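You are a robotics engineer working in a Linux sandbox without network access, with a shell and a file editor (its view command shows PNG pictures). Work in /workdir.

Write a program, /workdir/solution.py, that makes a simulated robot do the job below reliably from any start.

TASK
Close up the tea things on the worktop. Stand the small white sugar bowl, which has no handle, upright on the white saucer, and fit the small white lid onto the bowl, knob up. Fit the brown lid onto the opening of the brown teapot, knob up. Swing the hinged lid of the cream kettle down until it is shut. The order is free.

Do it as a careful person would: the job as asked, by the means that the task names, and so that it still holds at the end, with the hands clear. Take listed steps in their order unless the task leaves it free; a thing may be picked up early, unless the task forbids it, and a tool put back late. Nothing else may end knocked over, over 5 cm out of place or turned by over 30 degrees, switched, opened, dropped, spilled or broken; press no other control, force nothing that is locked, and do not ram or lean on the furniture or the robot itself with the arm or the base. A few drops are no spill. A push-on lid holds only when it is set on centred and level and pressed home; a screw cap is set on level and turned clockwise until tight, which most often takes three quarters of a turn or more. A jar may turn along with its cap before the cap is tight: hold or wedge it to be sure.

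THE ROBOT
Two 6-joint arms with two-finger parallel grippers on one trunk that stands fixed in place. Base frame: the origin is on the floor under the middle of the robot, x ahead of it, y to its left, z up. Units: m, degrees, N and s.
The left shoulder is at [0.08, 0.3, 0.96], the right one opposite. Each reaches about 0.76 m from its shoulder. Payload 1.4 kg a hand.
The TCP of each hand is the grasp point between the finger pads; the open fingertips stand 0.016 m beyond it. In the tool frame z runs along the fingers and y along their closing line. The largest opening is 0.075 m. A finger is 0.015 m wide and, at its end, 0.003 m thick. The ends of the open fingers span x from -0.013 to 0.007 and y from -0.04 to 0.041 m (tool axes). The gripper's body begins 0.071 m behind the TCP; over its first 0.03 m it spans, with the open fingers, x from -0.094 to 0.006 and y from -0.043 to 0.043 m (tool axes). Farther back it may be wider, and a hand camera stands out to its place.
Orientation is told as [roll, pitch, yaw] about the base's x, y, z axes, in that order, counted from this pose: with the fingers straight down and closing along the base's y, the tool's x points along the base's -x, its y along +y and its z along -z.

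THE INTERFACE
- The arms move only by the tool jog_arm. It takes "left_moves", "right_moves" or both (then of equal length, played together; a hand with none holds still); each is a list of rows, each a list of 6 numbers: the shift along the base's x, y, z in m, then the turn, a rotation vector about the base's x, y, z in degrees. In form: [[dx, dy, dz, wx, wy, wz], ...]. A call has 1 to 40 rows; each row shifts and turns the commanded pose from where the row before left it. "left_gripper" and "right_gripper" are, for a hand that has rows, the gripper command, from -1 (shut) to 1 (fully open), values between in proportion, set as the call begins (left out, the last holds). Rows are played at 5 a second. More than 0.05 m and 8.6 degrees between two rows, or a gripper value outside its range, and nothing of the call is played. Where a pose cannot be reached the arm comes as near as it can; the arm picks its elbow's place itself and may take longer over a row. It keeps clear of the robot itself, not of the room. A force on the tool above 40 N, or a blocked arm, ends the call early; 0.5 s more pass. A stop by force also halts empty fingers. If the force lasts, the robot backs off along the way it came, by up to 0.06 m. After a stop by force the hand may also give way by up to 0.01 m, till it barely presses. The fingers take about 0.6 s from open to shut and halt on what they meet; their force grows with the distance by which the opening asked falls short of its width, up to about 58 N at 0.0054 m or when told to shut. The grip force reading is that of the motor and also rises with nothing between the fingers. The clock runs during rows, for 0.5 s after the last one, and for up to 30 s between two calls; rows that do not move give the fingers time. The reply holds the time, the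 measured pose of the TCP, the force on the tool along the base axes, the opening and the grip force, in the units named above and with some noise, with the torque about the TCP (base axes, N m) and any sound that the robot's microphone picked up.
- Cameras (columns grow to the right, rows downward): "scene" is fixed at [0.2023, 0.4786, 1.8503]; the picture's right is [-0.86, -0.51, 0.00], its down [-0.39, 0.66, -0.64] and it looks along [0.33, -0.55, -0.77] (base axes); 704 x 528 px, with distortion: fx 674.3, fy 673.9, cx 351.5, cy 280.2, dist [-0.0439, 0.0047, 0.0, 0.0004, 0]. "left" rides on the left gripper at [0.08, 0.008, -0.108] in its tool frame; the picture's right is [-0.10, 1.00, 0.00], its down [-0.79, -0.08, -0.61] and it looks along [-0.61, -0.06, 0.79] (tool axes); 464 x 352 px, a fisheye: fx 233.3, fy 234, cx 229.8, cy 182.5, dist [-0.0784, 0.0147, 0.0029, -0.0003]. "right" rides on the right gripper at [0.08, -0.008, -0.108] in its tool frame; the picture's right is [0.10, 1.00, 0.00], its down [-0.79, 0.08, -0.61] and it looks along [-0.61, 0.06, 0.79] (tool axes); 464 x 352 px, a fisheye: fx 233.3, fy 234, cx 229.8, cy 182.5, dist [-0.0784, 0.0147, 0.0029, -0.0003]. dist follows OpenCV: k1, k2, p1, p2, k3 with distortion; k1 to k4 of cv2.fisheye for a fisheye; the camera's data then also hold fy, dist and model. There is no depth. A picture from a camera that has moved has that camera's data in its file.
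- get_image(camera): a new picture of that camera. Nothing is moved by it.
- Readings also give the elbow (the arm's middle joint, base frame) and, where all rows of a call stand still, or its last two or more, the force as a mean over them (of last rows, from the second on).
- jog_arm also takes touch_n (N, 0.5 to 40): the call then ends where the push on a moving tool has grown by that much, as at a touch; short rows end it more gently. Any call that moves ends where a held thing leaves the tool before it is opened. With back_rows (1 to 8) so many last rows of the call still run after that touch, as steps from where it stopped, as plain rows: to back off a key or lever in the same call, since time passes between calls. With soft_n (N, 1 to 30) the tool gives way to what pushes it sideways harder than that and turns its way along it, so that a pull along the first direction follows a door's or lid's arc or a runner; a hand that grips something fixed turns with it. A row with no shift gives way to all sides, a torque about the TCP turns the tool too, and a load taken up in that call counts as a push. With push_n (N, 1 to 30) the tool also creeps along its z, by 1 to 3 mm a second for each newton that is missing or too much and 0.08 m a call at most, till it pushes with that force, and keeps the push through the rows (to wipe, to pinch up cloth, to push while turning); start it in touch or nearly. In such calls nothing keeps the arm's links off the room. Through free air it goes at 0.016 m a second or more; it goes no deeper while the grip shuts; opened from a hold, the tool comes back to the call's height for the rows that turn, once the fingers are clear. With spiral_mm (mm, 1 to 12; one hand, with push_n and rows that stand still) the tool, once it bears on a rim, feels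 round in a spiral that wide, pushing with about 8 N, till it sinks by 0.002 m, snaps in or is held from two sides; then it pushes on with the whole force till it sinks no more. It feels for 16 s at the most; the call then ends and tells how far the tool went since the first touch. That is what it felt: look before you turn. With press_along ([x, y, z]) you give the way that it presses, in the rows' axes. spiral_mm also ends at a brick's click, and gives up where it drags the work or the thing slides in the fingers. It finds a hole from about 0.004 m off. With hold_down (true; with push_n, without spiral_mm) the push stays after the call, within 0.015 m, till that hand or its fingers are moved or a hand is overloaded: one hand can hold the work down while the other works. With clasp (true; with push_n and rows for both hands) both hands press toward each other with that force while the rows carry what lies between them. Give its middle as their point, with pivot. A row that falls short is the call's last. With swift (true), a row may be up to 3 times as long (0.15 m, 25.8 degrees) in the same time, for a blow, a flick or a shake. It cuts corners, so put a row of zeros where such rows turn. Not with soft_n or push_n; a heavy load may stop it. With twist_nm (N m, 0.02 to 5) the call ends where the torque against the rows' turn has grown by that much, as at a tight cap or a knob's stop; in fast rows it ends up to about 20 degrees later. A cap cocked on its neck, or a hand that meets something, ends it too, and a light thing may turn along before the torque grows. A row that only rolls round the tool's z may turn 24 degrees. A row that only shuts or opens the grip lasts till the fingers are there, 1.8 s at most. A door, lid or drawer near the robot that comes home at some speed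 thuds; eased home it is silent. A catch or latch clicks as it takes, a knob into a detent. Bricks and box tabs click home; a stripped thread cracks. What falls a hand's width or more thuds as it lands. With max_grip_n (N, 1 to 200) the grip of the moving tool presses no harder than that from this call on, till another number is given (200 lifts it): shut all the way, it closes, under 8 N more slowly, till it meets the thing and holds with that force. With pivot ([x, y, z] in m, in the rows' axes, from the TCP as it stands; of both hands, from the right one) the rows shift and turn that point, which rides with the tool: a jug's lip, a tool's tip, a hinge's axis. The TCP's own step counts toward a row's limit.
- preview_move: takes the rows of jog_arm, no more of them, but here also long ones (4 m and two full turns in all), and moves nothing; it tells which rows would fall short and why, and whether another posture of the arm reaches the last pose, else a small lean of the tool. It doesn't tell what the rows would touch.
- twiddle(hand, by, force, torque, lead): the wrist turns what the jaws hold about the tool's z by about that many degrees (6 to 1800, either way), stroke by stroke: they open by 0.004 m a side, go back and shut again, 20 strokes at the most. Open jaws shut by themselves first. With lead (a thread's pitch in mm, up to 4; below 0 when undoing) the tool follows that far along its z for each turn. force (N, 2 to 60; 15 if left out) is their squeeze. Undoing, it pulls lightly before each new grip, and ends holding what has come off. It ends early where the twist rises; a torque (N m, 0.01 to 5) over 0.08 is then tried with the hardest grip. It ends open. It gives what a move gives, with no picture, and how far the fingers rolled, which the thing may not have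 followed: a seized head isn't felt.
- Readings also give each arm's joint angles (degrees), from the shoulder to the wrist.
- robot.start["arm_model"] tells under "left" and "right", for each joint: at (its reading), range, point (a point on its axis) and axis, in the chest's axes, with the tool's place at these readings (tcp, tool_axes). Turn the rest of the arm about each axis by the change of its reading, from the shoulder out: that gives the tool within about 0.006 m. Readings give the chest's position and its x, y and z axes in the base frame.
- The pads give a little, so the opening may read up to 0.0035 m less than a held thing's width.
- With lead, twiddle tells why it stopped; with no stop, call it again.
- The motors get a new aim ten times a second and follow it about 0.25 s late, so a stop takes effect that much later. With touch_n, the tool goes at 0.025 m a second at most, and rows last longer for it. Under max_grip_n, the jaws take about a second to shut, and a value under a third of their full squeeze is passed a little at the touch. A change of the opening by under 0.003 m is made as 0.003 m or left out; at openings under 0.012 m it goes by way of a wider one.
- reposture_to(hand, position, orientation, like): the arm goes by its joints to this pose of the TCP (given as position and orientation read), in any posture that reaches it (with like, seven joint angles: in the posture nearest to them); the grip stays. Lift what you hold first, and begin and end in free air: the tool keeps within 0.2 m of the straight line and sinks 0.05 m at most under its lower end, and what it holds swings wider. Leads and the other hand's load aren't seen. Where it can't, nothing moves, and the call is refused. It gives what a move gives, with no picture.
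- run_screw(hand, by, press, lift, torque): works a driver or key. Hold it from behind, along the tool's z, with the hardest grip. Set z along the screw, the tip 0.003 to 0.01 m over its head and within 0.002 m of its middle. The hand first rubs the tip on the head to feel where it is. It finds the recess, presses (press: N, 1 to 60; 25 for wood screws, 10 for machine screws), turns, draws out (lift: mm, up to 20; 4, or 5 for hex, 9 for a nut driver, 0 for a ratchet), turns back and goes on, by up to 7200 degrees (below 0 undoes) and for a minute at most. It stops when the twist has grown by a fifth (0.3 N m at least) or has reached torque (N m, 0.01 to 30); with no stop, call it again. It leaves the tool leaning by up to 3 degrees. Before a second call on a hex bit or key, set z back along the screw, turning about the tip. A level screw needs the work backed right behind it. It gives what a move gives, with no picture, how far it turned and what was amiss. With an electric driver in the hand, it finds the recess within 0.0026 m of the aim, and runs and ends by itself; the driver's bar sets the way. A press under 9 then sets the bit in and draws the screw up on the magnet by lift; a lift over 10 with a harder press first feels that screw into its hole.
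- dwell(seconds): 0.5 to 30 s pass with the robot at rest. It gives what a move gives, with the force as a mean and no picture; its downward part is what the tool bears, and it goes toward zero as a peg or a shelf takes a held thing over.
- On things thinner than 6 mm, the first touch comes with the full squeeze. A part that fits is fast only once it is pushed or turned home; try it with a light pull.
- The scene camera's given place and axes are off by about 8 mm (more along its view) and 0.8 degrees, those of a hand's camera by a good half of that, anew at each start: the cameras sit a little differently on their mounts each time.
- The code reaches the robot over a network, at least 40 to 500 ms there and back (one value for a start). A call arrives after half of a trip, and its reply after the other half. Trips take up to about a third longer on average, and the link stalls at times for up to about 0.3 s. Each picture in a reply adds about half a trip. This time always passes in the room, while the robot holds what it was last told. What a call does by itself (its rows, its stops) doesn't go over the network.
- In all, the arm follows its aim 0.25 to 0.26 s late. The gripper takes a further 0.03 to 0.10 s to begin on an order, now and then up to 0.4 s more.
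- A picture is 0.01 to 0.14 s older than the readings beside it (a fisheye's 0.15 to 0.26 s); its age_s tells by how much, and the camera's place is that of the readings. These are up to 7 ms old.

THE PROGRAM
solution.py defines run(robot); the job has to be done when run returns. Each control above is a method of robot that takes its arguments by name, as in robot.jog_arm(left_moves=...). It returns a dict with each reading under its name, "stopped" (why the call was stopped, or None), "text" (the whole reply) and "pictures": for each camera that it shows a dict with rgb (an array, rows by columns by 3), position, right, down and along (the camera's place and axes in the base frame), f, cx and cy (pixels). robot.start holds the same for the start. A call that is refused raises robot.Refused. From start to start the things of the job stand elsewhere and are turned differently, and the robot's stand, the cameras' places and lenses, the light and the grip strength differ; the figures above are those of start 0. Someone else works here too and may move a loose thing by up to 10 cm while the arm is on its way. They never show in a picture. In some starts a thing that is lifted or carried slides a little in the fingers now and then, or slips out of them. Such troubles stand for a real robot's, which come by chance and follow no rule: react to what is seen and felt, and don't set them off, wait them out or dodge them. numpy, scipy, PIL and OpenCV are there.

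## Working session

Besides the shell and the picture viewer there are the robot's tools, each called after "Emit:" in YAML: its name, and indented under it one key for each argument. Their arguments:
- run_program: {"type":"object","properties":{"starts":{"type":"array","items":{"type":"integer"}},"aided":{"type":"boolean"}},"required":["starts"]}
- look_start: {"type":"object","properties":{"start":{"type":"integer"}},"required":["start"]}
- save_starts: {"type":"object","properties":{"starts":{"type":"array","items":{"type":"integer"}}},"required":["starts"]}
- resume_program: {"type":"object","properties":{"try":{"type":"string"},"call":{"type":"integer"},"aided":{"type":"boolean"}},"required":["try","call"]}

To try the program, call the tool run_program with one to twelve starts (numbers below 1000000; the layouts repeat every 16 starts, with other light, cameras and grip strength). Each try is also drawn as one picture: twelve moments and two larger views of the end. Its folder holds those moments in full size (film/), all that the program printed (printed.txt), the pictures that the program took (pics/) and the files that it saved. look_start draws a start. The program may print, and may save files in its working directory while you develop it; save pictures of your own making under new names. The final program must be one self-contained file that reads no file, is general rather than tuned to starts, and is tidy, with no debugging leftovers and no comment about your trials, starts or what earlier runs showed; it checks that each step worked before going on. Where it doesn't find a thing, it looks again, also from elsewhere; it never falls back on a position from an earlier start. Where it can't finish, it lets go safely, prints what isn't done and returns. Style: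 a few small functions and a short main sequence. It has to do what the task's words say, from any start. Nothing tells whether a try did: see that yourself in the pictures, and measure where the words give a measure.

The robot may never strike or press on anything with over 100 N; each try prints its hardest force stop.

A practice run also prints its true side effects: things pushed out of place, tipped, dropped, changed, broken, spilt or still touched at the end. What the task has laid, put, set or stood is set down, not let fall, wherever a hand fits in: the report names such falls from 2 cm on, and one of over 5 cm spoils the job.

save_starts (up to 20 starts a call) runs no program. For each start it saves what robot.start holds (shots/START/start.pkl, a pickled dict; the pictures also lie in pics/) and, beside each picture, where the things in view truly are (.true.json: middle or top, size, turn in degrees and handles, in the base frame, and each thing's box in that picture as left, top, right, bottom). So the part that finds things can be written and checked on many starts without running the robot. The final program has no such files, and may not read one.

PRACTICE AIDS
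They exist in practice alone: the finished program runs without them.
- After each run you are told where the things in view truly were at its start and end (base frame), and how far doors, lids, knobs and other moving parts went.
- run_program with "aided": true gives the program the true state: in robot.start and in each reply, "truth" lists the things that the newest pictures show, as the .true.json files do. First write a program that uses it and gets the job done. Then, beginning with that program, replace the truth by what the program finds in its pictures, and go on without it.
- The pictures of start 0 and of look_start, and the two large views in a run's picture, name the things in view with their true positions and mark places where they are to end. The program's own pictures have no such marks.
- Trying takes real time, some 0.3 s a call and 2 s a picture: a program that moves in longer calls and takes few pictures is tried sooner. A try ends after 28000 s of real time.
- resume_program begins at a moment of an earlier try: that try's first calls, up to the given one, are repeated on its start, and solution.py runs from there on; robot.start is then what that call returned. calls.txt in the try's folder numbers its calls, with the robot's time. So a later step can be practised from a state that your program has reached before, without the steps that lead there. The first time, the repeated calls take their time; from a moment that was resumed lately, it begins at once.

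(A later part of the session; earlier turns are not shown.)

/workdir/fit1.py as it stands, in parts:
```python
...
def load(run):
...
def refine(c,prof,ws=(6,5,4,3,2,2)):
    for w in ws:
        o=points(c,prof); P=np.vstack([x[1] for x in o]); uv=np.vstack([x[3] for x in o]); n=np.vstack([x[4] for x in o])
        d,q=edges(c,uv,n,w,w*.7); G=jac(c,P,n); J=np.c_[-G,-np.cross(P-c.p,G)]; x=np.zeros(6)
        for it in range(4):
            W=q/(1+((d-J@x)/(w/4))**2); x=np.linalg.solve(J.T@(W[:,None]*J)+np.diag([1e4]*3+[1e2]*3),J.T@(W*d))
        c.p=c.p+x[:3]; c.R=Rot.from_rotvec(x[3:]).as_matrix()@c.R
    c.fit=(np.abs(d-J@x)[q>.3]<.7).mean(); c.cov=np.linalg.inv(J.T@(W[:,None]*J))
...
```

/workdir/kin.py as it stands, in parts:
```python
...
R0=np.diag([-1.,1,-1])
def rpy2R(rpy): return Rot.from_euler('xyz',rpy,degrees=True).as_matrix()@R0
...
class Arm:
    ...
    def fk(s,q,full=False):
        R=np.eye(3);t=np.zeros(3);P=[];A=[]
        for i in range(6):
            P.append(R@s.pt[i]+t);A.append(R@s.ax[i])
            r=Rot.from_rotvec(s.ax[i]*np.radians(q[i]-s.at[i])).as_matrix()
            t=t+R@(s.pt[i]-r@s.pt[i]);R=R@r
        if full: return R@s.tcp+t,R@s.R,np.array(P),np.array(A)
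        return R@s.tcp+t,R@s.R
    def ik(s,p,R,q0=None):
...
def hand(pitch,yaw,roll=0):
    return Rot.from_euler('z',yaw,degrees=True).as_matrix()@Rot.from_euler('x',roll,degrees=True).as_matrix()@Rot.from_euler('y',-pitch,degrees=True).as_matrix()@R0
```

View /workdir/v/a.png

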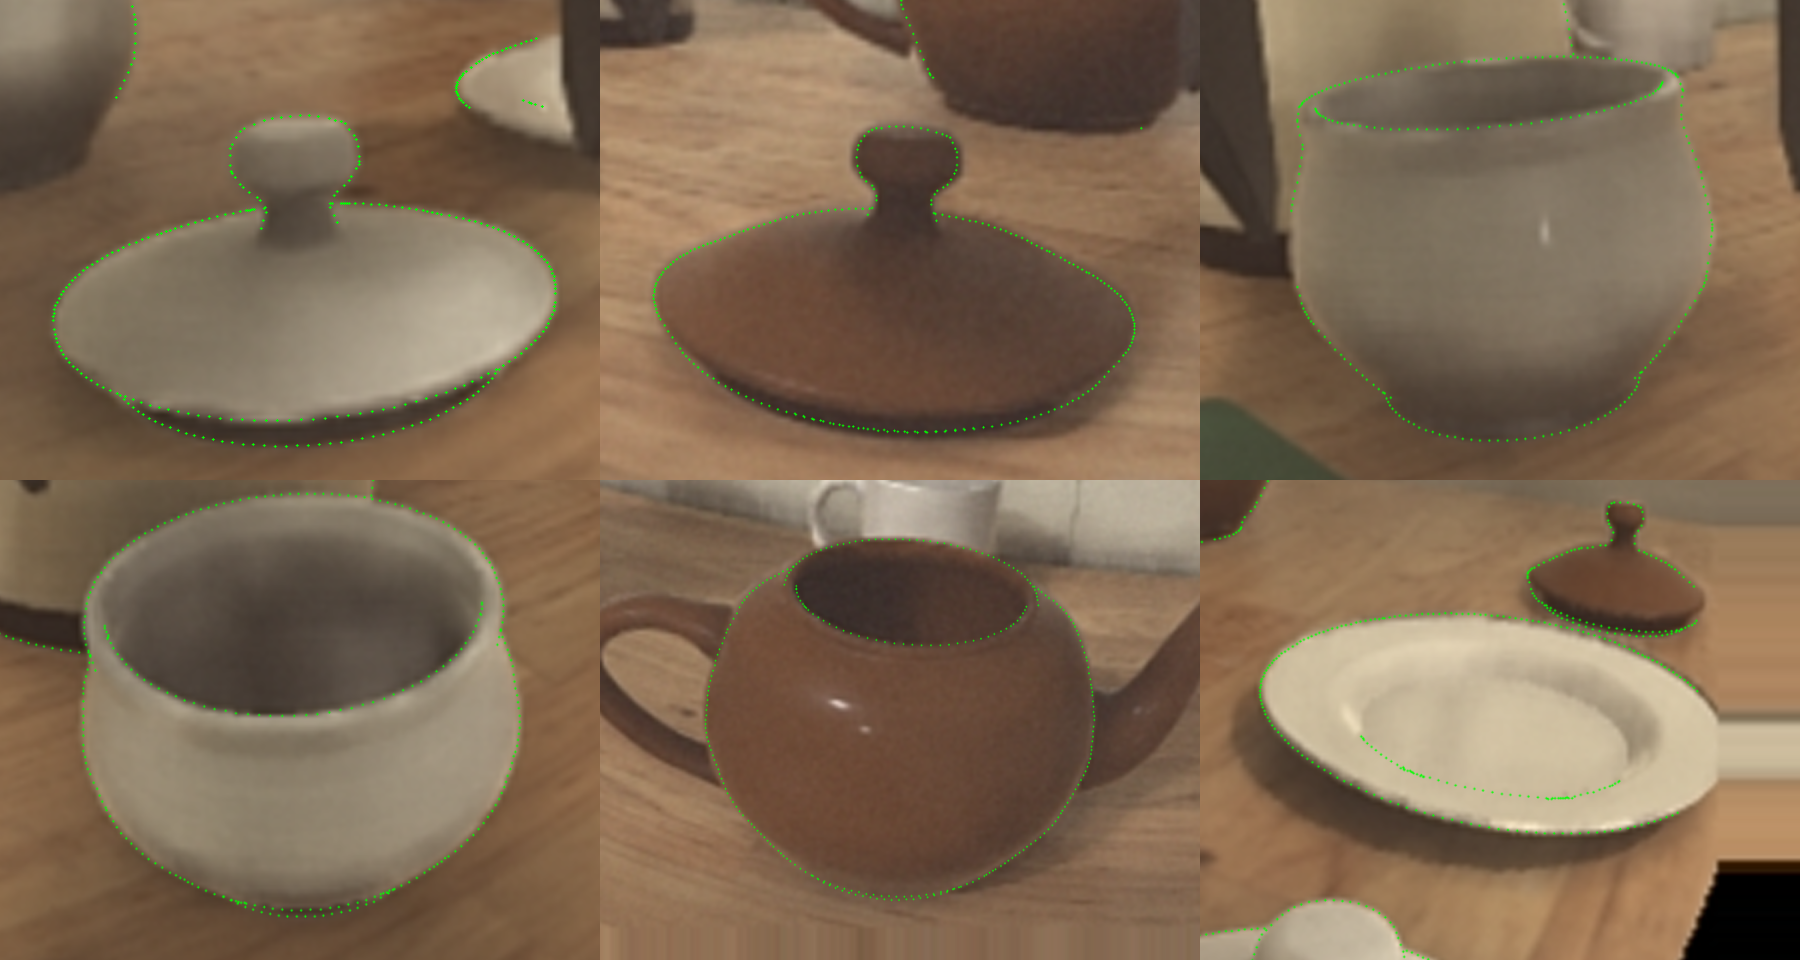

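```bash
cd /workdir; cat > t3.py <<'EOF'
from fit1 import *
from kin import Arm,rpy2R
C,prof=pickle.load(open('cams2.pkl','rb'))
for c in C: refine(c,prof,(2,2))
pickle.dump((C,prof),open('cams2.pkl','wb'))
for run in sorted({c.run for c in C})[1:3]:
  for side in('left','right'):
    print(run,side)
    for c in C:
        if c.run!=run or c.side!=side: continue
        Rt=rpy2R(c.r[side+'_orientation']); pt=np.array(c.r[side+'_position']); dR=c.R@c.R0.T; w=Rot.from_matrix(dR).as_rotvec(degrees=True)
        tcp=c.p+dR@(pt-c.p0)
        print(np.array(c.r[side+'_joint angles'])[[0,1,3,4,5,6]].round().astype(int),'w',w,'wt',Rt.T@w,'dcam',(c.p-c.p0)*1000,'dtcp',(tcp-pt)*1000,round(c.fit,2))
EOF
python3 t3.py
```

```text
runs/003_start0 left
[23 13 82 50 83  7] w [-1.2 -1.5  1.3] wt [-0.1 -2.  -1.1] dcam [-5.3 -1.4  7.5] dtcp [-3.   0.2 11.7] 0.9
[ 23 -10 126   7  76 -13] w [-1.6 -1.2  0.6] wt [-0.4 -2.  -0.7] dcam [-8.8 -1.7  9.6] dtcp [-8.  -0.3 14.4] 0.82
[29 39 40 81 98 22] w [-1.3 -1.7  1.2] wt [ 0.7 -1.8 -1.5] dcam [-4.4 -3.7  4.9] dtcp [-2.  -3.   8.7] 0.88
[ 23  -7 124   8  82   6] w [-1.6 -1.2  0.7] wt [ 0.2 -1.9 -0.9] dcam [-8.2 -1.7  9.7] dtcp [-7.6 -0.1 14. ] 0.79
[ 36  11  97  28  71 -16] w [-1.5 -1.   1.2] wt [-0.9 -1.9 -0.6] dcam [-7.8 -1.4  7.6] dtcp [-5.1 -0.4 11.8] 0.83
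[47 20 78 45 94 -8] w [-2.  -1.   1.1] wt [-0.4 -2.1 -1.4] dcam [-8.8 -4.2  5.6] dtcp [-6.2 -4.  10.6] 0.85
[ 47  49  29  82  93 -22] w [-1.8 -1.3  1.2] wt [-1.  -2.  -1.3] dcam [-10.4  -6.    2.8] dtcp [-6.6 -7.3  7.1] 0.9
[ 43   7 111   7  90  11] w [-1.8 -0.8  0.5] wt [ 0.4 -1.7 -0.9] dcam [-9.8 -2.9  8.5] dtcp [-9.2 -1.9 12.6] 0.77
[23 27 65 45 92 16] w [-1.5 -1.5  0.5] wt [ 0.8 -1.8 -1. ] dcam [-7.1 -2.3  8. ] dtcp [-6.3 -1.7 12.2] 0.82
[18 24 79 34 78 -7] w [-1.3 -1.3  0.9] wt [-0.3 -1.9 -0.8] dcam [-6.9 -2.8  7.6] dtcp [-5.2 -1.4 11.9] 0.88
[ 28  24  73  41 101  18] w [-1.8 -1.3  0.8] wt [ 0.7 -1.6 -1.6] dcam [-5.9 -1.9  8.7] dtcp [-5.1 -0.8 12.5] 0.83
[ 34  14 104   5 115  18] w [-2.  -1.2  0.7] wt [ 0.4 -1.4 -2. ] dcam [-8.1 -3.7  9.4] dtcp [-8.3 -1.4 12.6] 0.74
[ 26  40  31  47 110   9] w [-1.9 -2.2  1.9] wt [-1.  -2.3 -2.4] dcam [-11.6 -13.2   4.9] dtcp [-12.1  -7.9  10.4] 0.76
[18 37 35 54 90 -4] w [-1.8 -1.7  0.5] wt [ 0.2 -2.2 -1.3] dcam [-8.4 -2.1  6.4] dtcp [-8.1 -0.8 11.6] 0.82
[18 31 54 45 89  2] w [-1.4 -1.5  0.6] wt [ 0.2 -1.9 -1.1] dcam [-7.3 -2.6  8.3] dtcp [-6.7 -1.4 12.8] 0.83
[ 8 19 90  8 69 -9] w [-1.4 -1.4  0.7] wt [-0.4 -1.9 -0.7] dcam [-8.9 -0.6  8.3] dtcp [-8.8  1.3 12.7] 0.88
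[38 19 55 75 94  6] w [-1.7 -1.5  1.2] wt [-0.1 -2.1 -1.4] dcam [-7.9 -5.5  5.9] dtcp [-5.2 -4.7 10.6] 0.9
runs/003_start0 right
[ 21 -16 133   4  67 -23] w [-1.2  4.4  0.5] wt [-2.2  3.5  1.9] dcam [ 7.4  1.7 -5.8] dtcp [  7.4   2.6 -13.9] 0.64
[ 24 -11 127  11  73 -12] w [-1.1  4.1 -0.1] wt [-1.   3.7  1.7] dcam [ 8.2  2.9 -6.1] dtcp [  8.3   2.7 -14.6] 0.59
[ 26  20  72  70  80 -11] w [-1.1  4.3 -0.5] wt [-1.5  3.9  1.4] dcam [10.5  2.8 -6.1] dtcp [  5.4   0.7 -13.2] 0.77
[ 18   0 107  36  64 -25] w [-0.7  4.4 -0.1] wt [-2.   3.2  2.3] dcam [ 5.5  6.  -5.3] dtcp [  3.7   5.5 -12.1] 0.7
[ 21  13  85  66 109  27] w [-0.1  4.2 -0.2] wt [ 0.6  4.1 -0.8] dcam [14.4 -4.  -5.4] dtcp [  9.   -4.3 -13.7] 0.74
[ 10   1 102  49  89   2] w [0.4 4.2 0.1] wt [-0.9  4.1  0.5] dcam [13.   2.2 -5.4] dtcp [  8.5   2.8 -13.7] 0.78
[ 22 -18 133  13 113  14] w [-0.9  4.   0.7] wt [ 0.1  3.9 -1.5] dcam [15.9 -5.  -6. ] dtcp [ 15.9  -3.5 -15.3] 0.61
[ -4 -16 128  19  58 -24] w [0.9 4.2 0.7] wt [-2.3  2.9  2.3] dcam [10.9  8.5 -3.9] dtcp [ 10.2   9.7 -10.4] 0.69
[ 28   5 104  28 113  24] w [-1.4  4.4 -0.2] wt [ 1.4  4.3 -1.1] dcam [13.1 -5.4 -4.6] dtcp [ 11.5  -6.5 -14.9] 0.59
[ 24 -14 113  23 105   1] w [-1.6  4.2  0.8] wt [-0.7  4.3 -1.3] dcam [13.6  0.3 -4. ] dtcp [ 13.6   2.3 -14.5] 0.66
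[ 25  -5 117  13 109   9] w [-1.3  4.4  0.5] wt [-0.1  4.4 -1.2] dcam [14.  -4.8 -4.2] dtcp [ 14.   -3.5 -14.8] 0.65
[  1 -10 124   4  67  -5] w [0.4 4.2 0.6] wt [-1.1  3.7  1.8] dcam [10.6  4.  -4. ] dtcp [ 11.4   5.1 -12.4] 0.65
[ 8 19 62 43 90  0] w [0.3 4.1 0.9] wt [-1.2  4.   0.2] dcam [14.1 -5.7 -6.4] dtcp [ 13.7  -3.7 -15.8] 0.75
runs/003_start4 left
[ 35 -10 108  62 107  20] w [-0.   1.3 -3.3] wt [1.7 0.8 3.1] dcam [-8.1  4.1  4.7] dtcp [-11.   -2.5   2. ] 0.92
[ 39 -28 132  31 116  17] w [ 1.8  0.7 -3.1] wt [1.4 0.7 3.3] dcam [-9.5  4.4 -0.3] dtcp [-11.2  -2.5  -2.9] 0.84
[ 10 -12 109  58  71 -22] w [-0.2 -1.  -3.4] wt [ 1.4 -0.5  3.2] dcam [-5.5  5.9  1. ] dtcp [-9.9  0.6  2.8] 0.89
[  4 -39 137  36  64 -20] w [ 1.2 -1.5 -3. ] wt [ 1.2 -0.4  3.3] dcam [-6.2  5.6 -1.5] dtcp [-10.7   0.3  -0.6] 0.81
[ 57   7 109   8 102  14] w [ 2.7 -0.6 -0.9] wt [-0.8  1.3  2.5] dcam [ 0.6 -7.8 -0.3] dtcp [-0.8 -9.6 -3.6] 0.64
[ 41  10 104  13  62 -15] w [ 0.4 -2.  -3.4] wt [ 1.8 -0.   3.6] dcam [ 2.3 10.3 -3. ] dtcp [-5.8  8.4 -2.7] 0.8
[ 55  10 108   3  90 -10] w [ 4.  -1.7 -2.4] wt [0.5 2.2 4.4] dcam [1.8 0.8 4.8] dtcp [-3.4 -2.  -2. ] 0.67
[53 22 78 42 91 12] w [ 1.  -0.5 -3.7] wt [1.4 0.7 3.5] dcam [-4.1  9.2  0.4] dtcp [-10.2   4.3  -0.5] 0.83
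[32 32 56 59 98  4] w [ 0.9  0.5 -3.7] wt [1.7 0.5 3.4] dcam [-6.1  6.8  1.7] dtcp [-10.3   0.2  -0.3] 0.92
[ 23  23  71  45  79 -13] w [ 0.9 -0.7 -3.5] wt [1.5 0.  3.4] dcam [-4.6  8.2 -0.9] dtcp [-10.    2.9  -1.2] 0.88
[27 24 70 41 92 12] w [ 1.3 -0.2 -3.5] wt [1.5 0.7 3.4] dcam [-7.1  8.  -0.5] dtcp [-10.2   0.9  -1.3] 0.89
[ 27  22  76  38  86 -13] w [ 1.3 -0.4 -3.2] wt [1.3 0.1 3.2] dcam [-3.9 10.  -0.9] dtcp [-8.8  5.1 -2.3] 0.87
[ 37  22  63  49 122  22] w [ 2.   1.4 -3.3] wt [1.5 1.1 3.7] dcam [-8.   5.7 -0.1] dtcp [-8.6 -2.1 -3.8] 0.9
[ 15  19  65  35  80 -15] w [ 2.1 -0.9 -2.9] wt [ 1.4 -0.1  3.4] dcam [-5.6  7.7 -3. ] dtcp [-9.9  1.7 -4.2] 0.85
[25 30 46 60 99 11] w [ 1.4  0.2 -3.6] wt [1.5 0.6 3.5] dcam [-7.5  7.   0.2] dtcp [-9.8 -0.4 -1.3] 0.9
[18 25 57 40 86 -1] w [ 2.1 -0.3 -3.3] wt [1.7 0.5 3.5] dcam [-6.3  7.1 -1.9] dtcp [-9.9 -0.2 -3.5] 0.84
[38 20 54 75 94  6] w [ 0.6  0.1 -3.5] wt [1.5 0.4 3.3] dcam [-5.6  7.8  2.4] dtcp [-10.2   2.1   1.4] 0.88
runs/003_start4 right
[  1 -32 139  24  54 -20] w [-0.2  4.4 -1.4] wt [0.  3.3 3.2] dcam [-0.9 -1.  -4. ] dtcp [  1.8  -3.4 -11.8] 0.7
[ 34 -10 113  39 103   2] w [-2.4  3.1 -1.3] wt [ 1.1  4.  -0.1] dcam [ 4.1 -5.2 -0.9] dtcp [ 3.1 -9.5 -9.5] 0.82
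[ 31  17  79  73 104  24] w [-2.6  3.  -0.9] wt [ 2.4  3.3 -0.2] dcam [ 6.1 -2.6  2.4] dtcp [ 1.7 -8.1 -3.2] 0.87
[ 14  -2 100  55  70 -22] w [-1.6  4.  -1.2] wt [-0.4  3.9  2.2] dcam [ 0.9 -0.7  0.5] dtcp [-0.8 -3.8 -7.8] 0.79
[ -4  33  56  68  74 -23] w [-0.1  4.2 -1. ] wt [-0.9  3.8  1.9] dcam [ 2.5  2.6 -0.3] dtcp [-1.3  0.7 -7.9] 0.73
[ 5 17 83 52 91 -5] w [-0.6  3.8 -1.3] wt [0.5 4.  1. ] dcam [ 3.  -0.1 -1.5] dtcp [-0.7 -3.5 -9.5] 0.72
[ 12  17  79  45 102  12] w [-0.9  3.6 -1.3] wt [1.6 3.6 0.2] dcam [ 2.9 -3.2 -3.6] dtcp [  0.5  -6.7 -11.6] 0.79
[ 21  35  45  76 114  28] w [-1.5  3.3 -1.2] wt [ 2.3  3.  -0.5] dcam [ 4.5 -5.3 -2.1] dtcp [ 0.8 -9.  -8.1] 0.82
[ 27  39  50  47  70 -15] w [-2.4  3.8 -1.7] wt [0.5 4.1 2.4] dcam [ 1.5 -5.6 -4.5] dtcp [  3.5  -8.7 -14. ] 0.88
[ 8 21 63 43 90  0] w [-0.2  4.3 -0.9] wt [0.5 4.3 0.9] dcam [ 2.4 -2.7 -5.5] dtcp [  2.3  -4.7 -15.4] 0.8
```

```bash
cd /workdir; cat > t4.py <<'EOF'
from fit1 import *
from kin import Arm,rpy2R
from scipy.optimize import least_squares
np.set_printoptions(precision=2,suppress=True,linewidth=190)
C,prof=pickle.load(open('cams2.pkl','rb'))
G=sorted({(c.run,c.side) for c in C})
rows=[]
for c in C:
    A=Arm(c.st,c.side); q=np.array(c.r[c.side+'_joint angles'])[A.idx]; p,R,P,Ax=A.fk(q,True)
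    c.fkerr=(p-c.r[c.side+'_position'])
    J=np.vstack([np.cross(Ax,c.p0-P).T,Ax.T])
    M=np.block([[c.R0,np.zeros((3,3))],[np.zeros((3,3)),c.R0]])
    # gravity torques: masses at link middles
    pts=[(P[1]+P[2])/2,(P[2]+P[3])/2,P[4],P[5],p+R@[-.045,0,-.09]]; ms=[1.4,1.0,.4,.4,.7]
    tau=np.array([sum(Ax[j]@np.cross(pts[k]-P[j],[0,0,-9.81*ms[k]]) for k in range(max(0,j-1),5)) for j in range(6)])
    c.J,c.M,c.tau,c.q=J,M,tau,q
    c.e=np.r_[c.p-c.p0,Rot.from_matrix(c.R@c.R0.T).as_rotvec()]
    c.L=np.linalg.cholesky(np.linalg.inv(c.cov*.7**2*3+np.diag([.0005]*3+[.001]*3)**2)).T
print('fk err',np.abs([c.fkerr for c in C]).max(0)*1000,'tau mean',np.mean([np.abs(c.tau) for c in C],0),np.std([np.abs(c.tau) for c in C],0))
for flex in(0,1):
    def res(x,raw=False):
        out=[]
        for c in C:
            g=G.index((c.run,c.side)); y=x[6+12*g:18+12*g]
            e=c.e-c.J@(y[:6]+flex*x[:6]*c.tau)-c.M@y[6:]
            out.append(e if raw else c.L@e)
        if raw: return np.array(out)
        return np.r_[np.concatenate(out),x[:6]/.05,(x[6:].reshape(-1,12)/np.r_[[.05]*6,[.004]*3,[.008]*3]).ravel()]
    r=least_squares(res,np.zeros(6+12*len(G)),loss='soft_l1'); x=r.x
    e=res(x,True); print('flex',flex,r.cost,np.degrees(x[:6]),'med res',np.median(np.abs(e),0)*np.r_[[1000]*3,[57.3]*3])
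    for g,n in enumerate(G):
        y=x[6+12*g:18+12*g]; print(n[0][9:],n[1][0],np.degrees(y[:6]),y[6:9]*1000,np.degrees(y[9:]))
EOF
python3 t4.py
```

```text
fk err [0.52 0.75 0.89] tau mean [0.   7.97 5.97 1.22 0.1  0.  ] [0.   2.33 0.39 0.3  0.08 0.  ]
flex 0 1310.1072193156806 [0. 0. 0. 0. 0. 0.] med res [0.8  1.6  1.11 0.12 0.1  0.16]
start6 l [ 0.23  2.   -1.68  2.55 -1.   -1.86] [9.67 3.16 3.13] [-0.43  0.09  0.03]
start6 r [-0.47  0.47 -0.15 -0.46 -0.73 -0.9 ] [2.44 2.28 1.26] [-0.08  0.05 -0.06]
start0 l [ 0.12 -1.    0.82 -1.62 -0.57  1.2 ] [-2.55  4.63 -6.87] [-0.08  0.62  0.39]
start0 r [-1.09  2.87 -1.75  3.06 -0.75 -0.25] [ 0.18  0.96 11.88] [-0.06  0.74  0.36]
start4 l [-0.43  0.15 -0.66  0.72 -1.55 -3.47] [-5.24 -2.95 -8.1 ] [ 0.12 -0.33 -0.  ]
start4 r [-0.12  1.43  0.62  1.72  0.91  0.76] [-3.64  8.13  3.29] [0.21 0.   0.13]
start5 l [ 0.38 -2.33  2.68 -4.28 -1.35  2.08] [-4.35 -6.09 -3.51] [-0.19  0.34  0.31]
start5 r [ 0.35  0.21 -0.49 -0.28  1.4  -1.26] [ 7.12  1.42 -4.69] [-0.29  0.1  -0.08]
start9 l [ 0.33  1.67 -1.42  2.72  2.92  1.14] [ 2.11  2.36 11.  ] [ 0.13 -0.13 -0.27]
start9 r [ 0.03 -1.71  1.56 -2.81  0.18 -0.03] [ 4.59 -0.79 -5.95] [-0.57 -0.17 -0.31]
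flex 1 1264.9589823523906 [ 0.    0.03  0.11  0.23  0.83 -0.99] med res [0.78 1.68 1.05 0.1  0.09 0.16]
start6 l [ 0.2   1.39 -2.16  2.5  -1.01 -1.89] [9.53 2.05 5.39] [-0.4   0.1   0.03]
start6 r [-0.47 -0.09 -0.65 -0.5  -0.81 -0.88] [2.36 1.6  3.23] [-0.06 -0.01 -0.11]
start0 l [ 0.16 -1.52  0.29 -1.7  -0.57  1.21] [-2.13  3.79 -5.33] [-0.14  0.63  0.38]
start0 r [-1.12  2.58 -2.47  3.11 -0.81 -0.29] [ 0.37  0.39 13.06] [-0.2   0.68  0.35]
start4 l [-0.45 -0.34 -1.18  0.65 -1.63 -3.51] [-5.29 -3.53 -6.4 ] [ 0.02 -0.27  0.02]
start4 r [-0.12  1.   -0.03  1.84  0.88  0.78] [-3.61  7.39  5.09] [ 0.07 -0.05  0.09]
start5 l [ 0.35 -2.73  1.97 -4.26 -1.31  2.07] [-4.6  -6.83 -2.24] [-0.31  0.28  0.28]
start5 r [ 0.28 -0.24 -1.1  -0.24  1.13 -1.35] [ 6.95  0.57 -3.09] [-0.36 -0.03 -0.19]
start9 l [ 0.36  1.25 -2.06  2.75  2.87  1.17] [ 2.47  1.7  12.44] [-0.02 -0.06 -0.2 ]
start9 r [-0.15 -2.1   0.82 -2.64  0.12 -0.2 ] [ 5.23 -1.43 -3.84] [-0.68 -0.07 -0.22]
```

```bash
cd /workdir; cat > t5.py <<'EOF'
from fit1 import *
C,prof=pickle.load(open('cams2.pkl','rb'))
out=[]
for run,side,wd in(('runs/003_start4','left',.075),('runs/003_start9','right',.075),('runs/003_start4','left',.0375),('runs/003_start4','left',0)):
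    cs=[c for c in C if c.run==run and c.side==side and abs(c.r[side+'_gripper_width']-wd)<.004]
    print([c.r[side+'_gripper_width'] for c in cs])
    a=np.mean([c.rgb for c in cs],0)[135:345,70:390]
    a=(np.clip(a/150,0,1)**.8*255).astype(np.uint8)
    out.append(cv2.resize(a,None,fx=3,fy=3,interpolation=cv2.INTER_CUBIC))
cv2.imwrite('v/a.png',np.vstack([np.hstack(out[:2]),np.hstack(out[2:])])[:,:,::-1])
for c in C[::25]:
    Rt=__import__('kin').rpy2R(c.r[c.side+'_orientation']); print(c.side,(Rt.T@(c.p0-c.r[c.side+'_position'])*1000),c.f,c.c,c.d,(Rt.T@c.R0[:,2]).round(3).tolist())
EOF
python3 t5.py
```

```text
[0.0749, 0.0749, 0.0746, 0.0746, 0.0749, 0.0749, 0.0749, 0.0749]
[0.075, 0.075, 0.0748, 0.0748, 0.075, 0.075]
[0.0381, 0.0378, 0.0381, 0.0378]
[0.0]
left [  80.3    7.1 -106.9] [233.3 234. ] [229.8 182.5] [-0.1  0.   0.  -0. ] [-0.609, -0.061, 0.791]
left [  80.4    8.1 -107. ] [233.3 234. ] [229.8 182.5] [-0.1  0.   0.  -0. ] [-0.609, -0.061, 0.791]
left [  80.8    7.9 -107.7] [233.3 234. ] [229.8 182.5] [-0.1  0.   0.  -0. ] [-0.61, -0.061, 0.79]
left [  80.6    8.1 -107.5] [233.3 234. ] [229.8 182.5] [-0.1  0.   0.  -0. ] [-0.609, -0.06, 0.791]
right [  79.3   -8.7 -107.8] [233.3 234. ] [229.8 182.5] [-0.1  0.   0.  -0. ] [-0.609, 0.061, 0.791]
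right [  79.3   -9.4 -108.2] [233.3 234. ] [229.8 182.5] [-0.1  0.   0.  -0. ] [-0.609, 0.059, 0.791]
```

View /workdir/v/a.png

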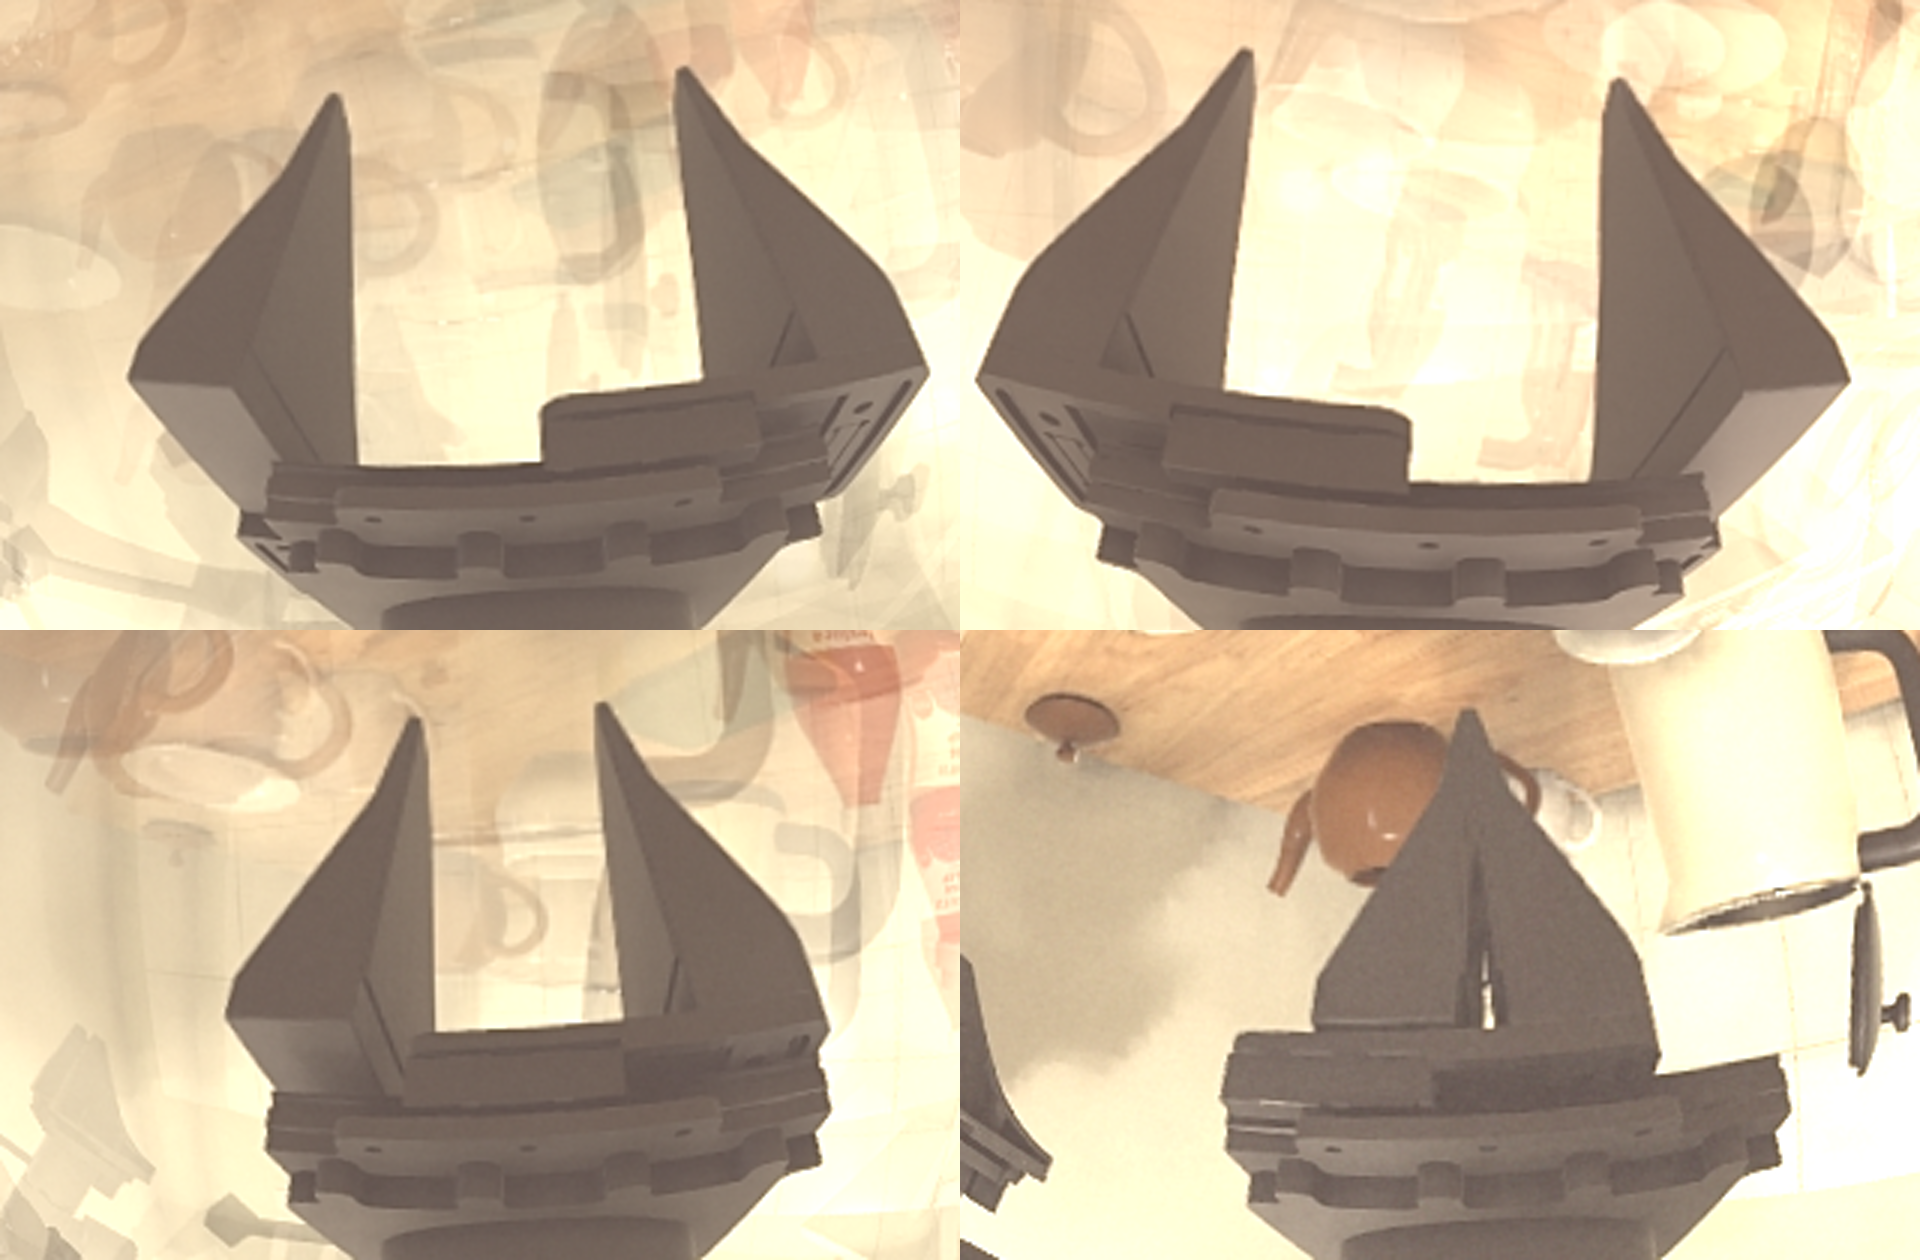

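```bash
cd /workdir
cat > solution.py <<'EOF'
import numpy as np, pickle, os, sys
sys.path.insert(0,'/workdir')
from kin import *
LOG=[]
def run(robot):
    S={'r':robot.start}
    A={s:Arm(robot.start,s) for s in('left','right')}
    cmd={s:(np.array(robot.start[s+'_position']),rpy2R(robot.start[s+'_orientation'])) for s in A}
    def go(side,p,R,tag='',n=None,still=0):
        p0,Rc=cmd[side]
        d=np.array(p)-p0; w=Rot.from_matrix(R@Rc.T).as_rotvec(degrees=True)
        n=n or int(max(1,np.ceil(np.linalg.norm(d)/0.03),np.ceil(np.linalg.norm(w)/6)))
        r=robot.jog_arm(**{side+'_moves':[list(np.r_[d,w]/n)]*n+[[0]*6]*still}); S['r']=r; cmd[side]=(np.array(p,float),R)
        LOG.append((tag,side,np.array(p),R,r))
    for side in A: go(side,np.r_[cmd[side][0][:2],1.05],cmd[side][1])
    go('left',[0.33,0.33,1.15],hand(35,0)); go('right',[0.35,-0.30,1.15],hand(35,0))
    rng=np.random.default_rng(1)
    for side,p,R in(('right',[0.60,-0.23,1.11],hand(55,7)),('left',[0.42,0.05,1.07],hand(30,-30))):
        go(side,p,R,'far'); go(side,p,R,'rest'); go(side,p,R,'rest',still=8)
        q0=A[side].ik(np.array(p),R,[0,30,80,30,90,0])[0]
        for s in [0,.2,.4,.6,.8,1,1.2,1.4,1.6,1.4,1.2,1,.8,.6,.4,.2,0,-.2,-.4,-.6,-.8,-1,-1.2,-1.4,-1.6,0,1.6,0,-1.6,0]:
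            go(side,*A[side].fk(q0+s*np.array([1,1,1,1,1,1])),'ramp')
        for i in range(25):
            go(side,*A[side].fk(q0+rng.normal(0,.9,6)),'rand',n=[1,3][i%2])
        go(side,[0.33,0.33,1.15] if side=='left' else [0.35,-0.30,1.15],hand(35,0))
    pickle.dump((robot.start,LOG),open('log.pkl','wb'))
EOF
```

```text
(no output)
```

Emit:
run_program:
  starts: [1,2]

```text
start 1: the program ran to its end; ended at 121 s after 122 calls; force stops 0; side effects: none; picture: runs/004_start1/film.png
truly, at the start (base frame, m): sugar bowl middle [0.55, 0.08, 0.942], turned 90.0 degrees; saucer middle [0.4, -0.098, 0.919], turned -28.0 degrees; sugar bowl lid middle [0.361, 0.118, 0.928], turned 98.0 degrees; teapot lid middle [0.443, -0.309, 0.93], turned 25.0 degrees; teapot middle [0.632, -0.261, 0.969], turned -71.0 degrees; kettle lid middle [0.699, 0.103, 1.166], turned to 81.8 degrees (shut 0.0, open 82.0); top pantry counter drawer middle [0.575, -0.119, 0.778], slid to 0.0 (shut 0.0, open 0.475); sponge middle [0.478, 0.19, 0.926]; mug middle [0.85, -0.182, 0.957], turned 90.0 degrees; kettle middle [0.7, 0.081, 1.008], turned 90.0 degrees; second pantry counter drawer middle [0.575, -0.119, 0.634], slid to 0.0 (shut 0.0, open 0.475)
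truly, at the end (base frame, m): sugar bowl middle [0.55, 0.08, 0.942], turned 90.0 degrees; saucer middle [0.4, -0.098, 0.919], turned -28.0 degrees; sugar bowl lid middle [0.361, 0.118, 0.928], turned 98.0 degrees; teapot lid middle [0.443, -0.309, 0.93], turned 25.0 degrees; teapot middle [0.632, -0.261, 0.969], turned -71.0 degrees; kettle lid middle [0.699, 0.103, 1.166], turned to 81.8 degrees (shut 0.0, open 82.0); sponge middle [0.478, 0.19, 0.926]
truly, parts that move: kettle lid turns from 0 (shut) to 82 (open) degrees: 81.8 at the start, 81.8 to 81.8 on the way, 81.8 at the end; top pantry counter drawer slides from 0 (shut) to 475 (open) mm: 0 at the start, 0 to 0 on the way, 0 at the end; second pantry counter drawer slides from 0 (shut) to 475 (open) mm: 0 at the start, 0 to 0 on the way, 0 at the end; kettle switch turns from 0 (shut) to 14 (open) degrees: 0 at the start, 0 to 0 on the way, 0 at the end

start 2: the program ran to its end; ended at 146 s after 122 calls; force stops 0; side effects: none; picture: runs/004_start2/film.png
truly, at the start (base frame, m): sugar bowl middle [0.562, 0.058, 0.942], turned -3.0 degrees; saucer middle [0.4, -0.072, 0.919], turned -1.0 degrees; sugar bowl lid middle [0.361, 0.067, 0.928], turned -13.0 degrees; teapot lid middle [0.393, -0.251, 0.93], turned -173.0 degrees; teapot middle [0.674, -0.196, 0.969], turned -92.0 degrees; kettle lid middle [0.699, 0.103, 1.166], turned to 81.8 degrees (shut 0.0, open 82.0); sponge middle [0.478, 0.19, 0.926]; top pantry counter drawer middle [0.575, -0.119, 0.778], slid to 0.0 (shut 0.0, open 0.475); mug middle [0.85, -0.182, 0.957], turned 90.0 degrees; kettle middle [0.7, 0.081, 1.008], turned 90.0 degrees; second pantry counter drawer middle [0.575, -0.119,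 0.634], slid to 0.0 (shut 0.0, open 0.475)
truly, at the end (base frame, m): sugar bowl middle [0.562, 0.058, 0.942], turned -3.0 degrees; saucer middle [0.4, -0.072, 0.919], turned -1.0 degrees; sugar bowl lid middle [0.361, 0.067, 0.928], turned -13.0 degrees; teapot lid middle [0.393, -0.251, 0.93], turned -173.0 degrees; teapot middle [0.674, -0.196, 0.969], turned -92.0 degrees; kettle lid middle [0.699, 0.103, 1.166], turned to 81.8 degrees (shut 0.0, open 82.0); sponge middle [0.478, 0.19, 0.926]
truly, parts that move: kettle lid turns from 0 (shut) to 82 (open) degrees: 81.8 at the start, 81.8 to 81.8 on the way, 81.8 at the end; top pantry counter drawer slides from 0 (shut) to 475 (open) mm: 0 at the start, 0 to 0 on the way, 0 at the end; second pantry counter drawer slides from 0 (shut) to 475 (open) mm: 0 at the start, 0 to 0 on the way, 0 at the end; kettle switch turns from 0 (shut) to 14 (open) degrees: 0 at the start, 0 to 0 on the way, 0 at the end
```

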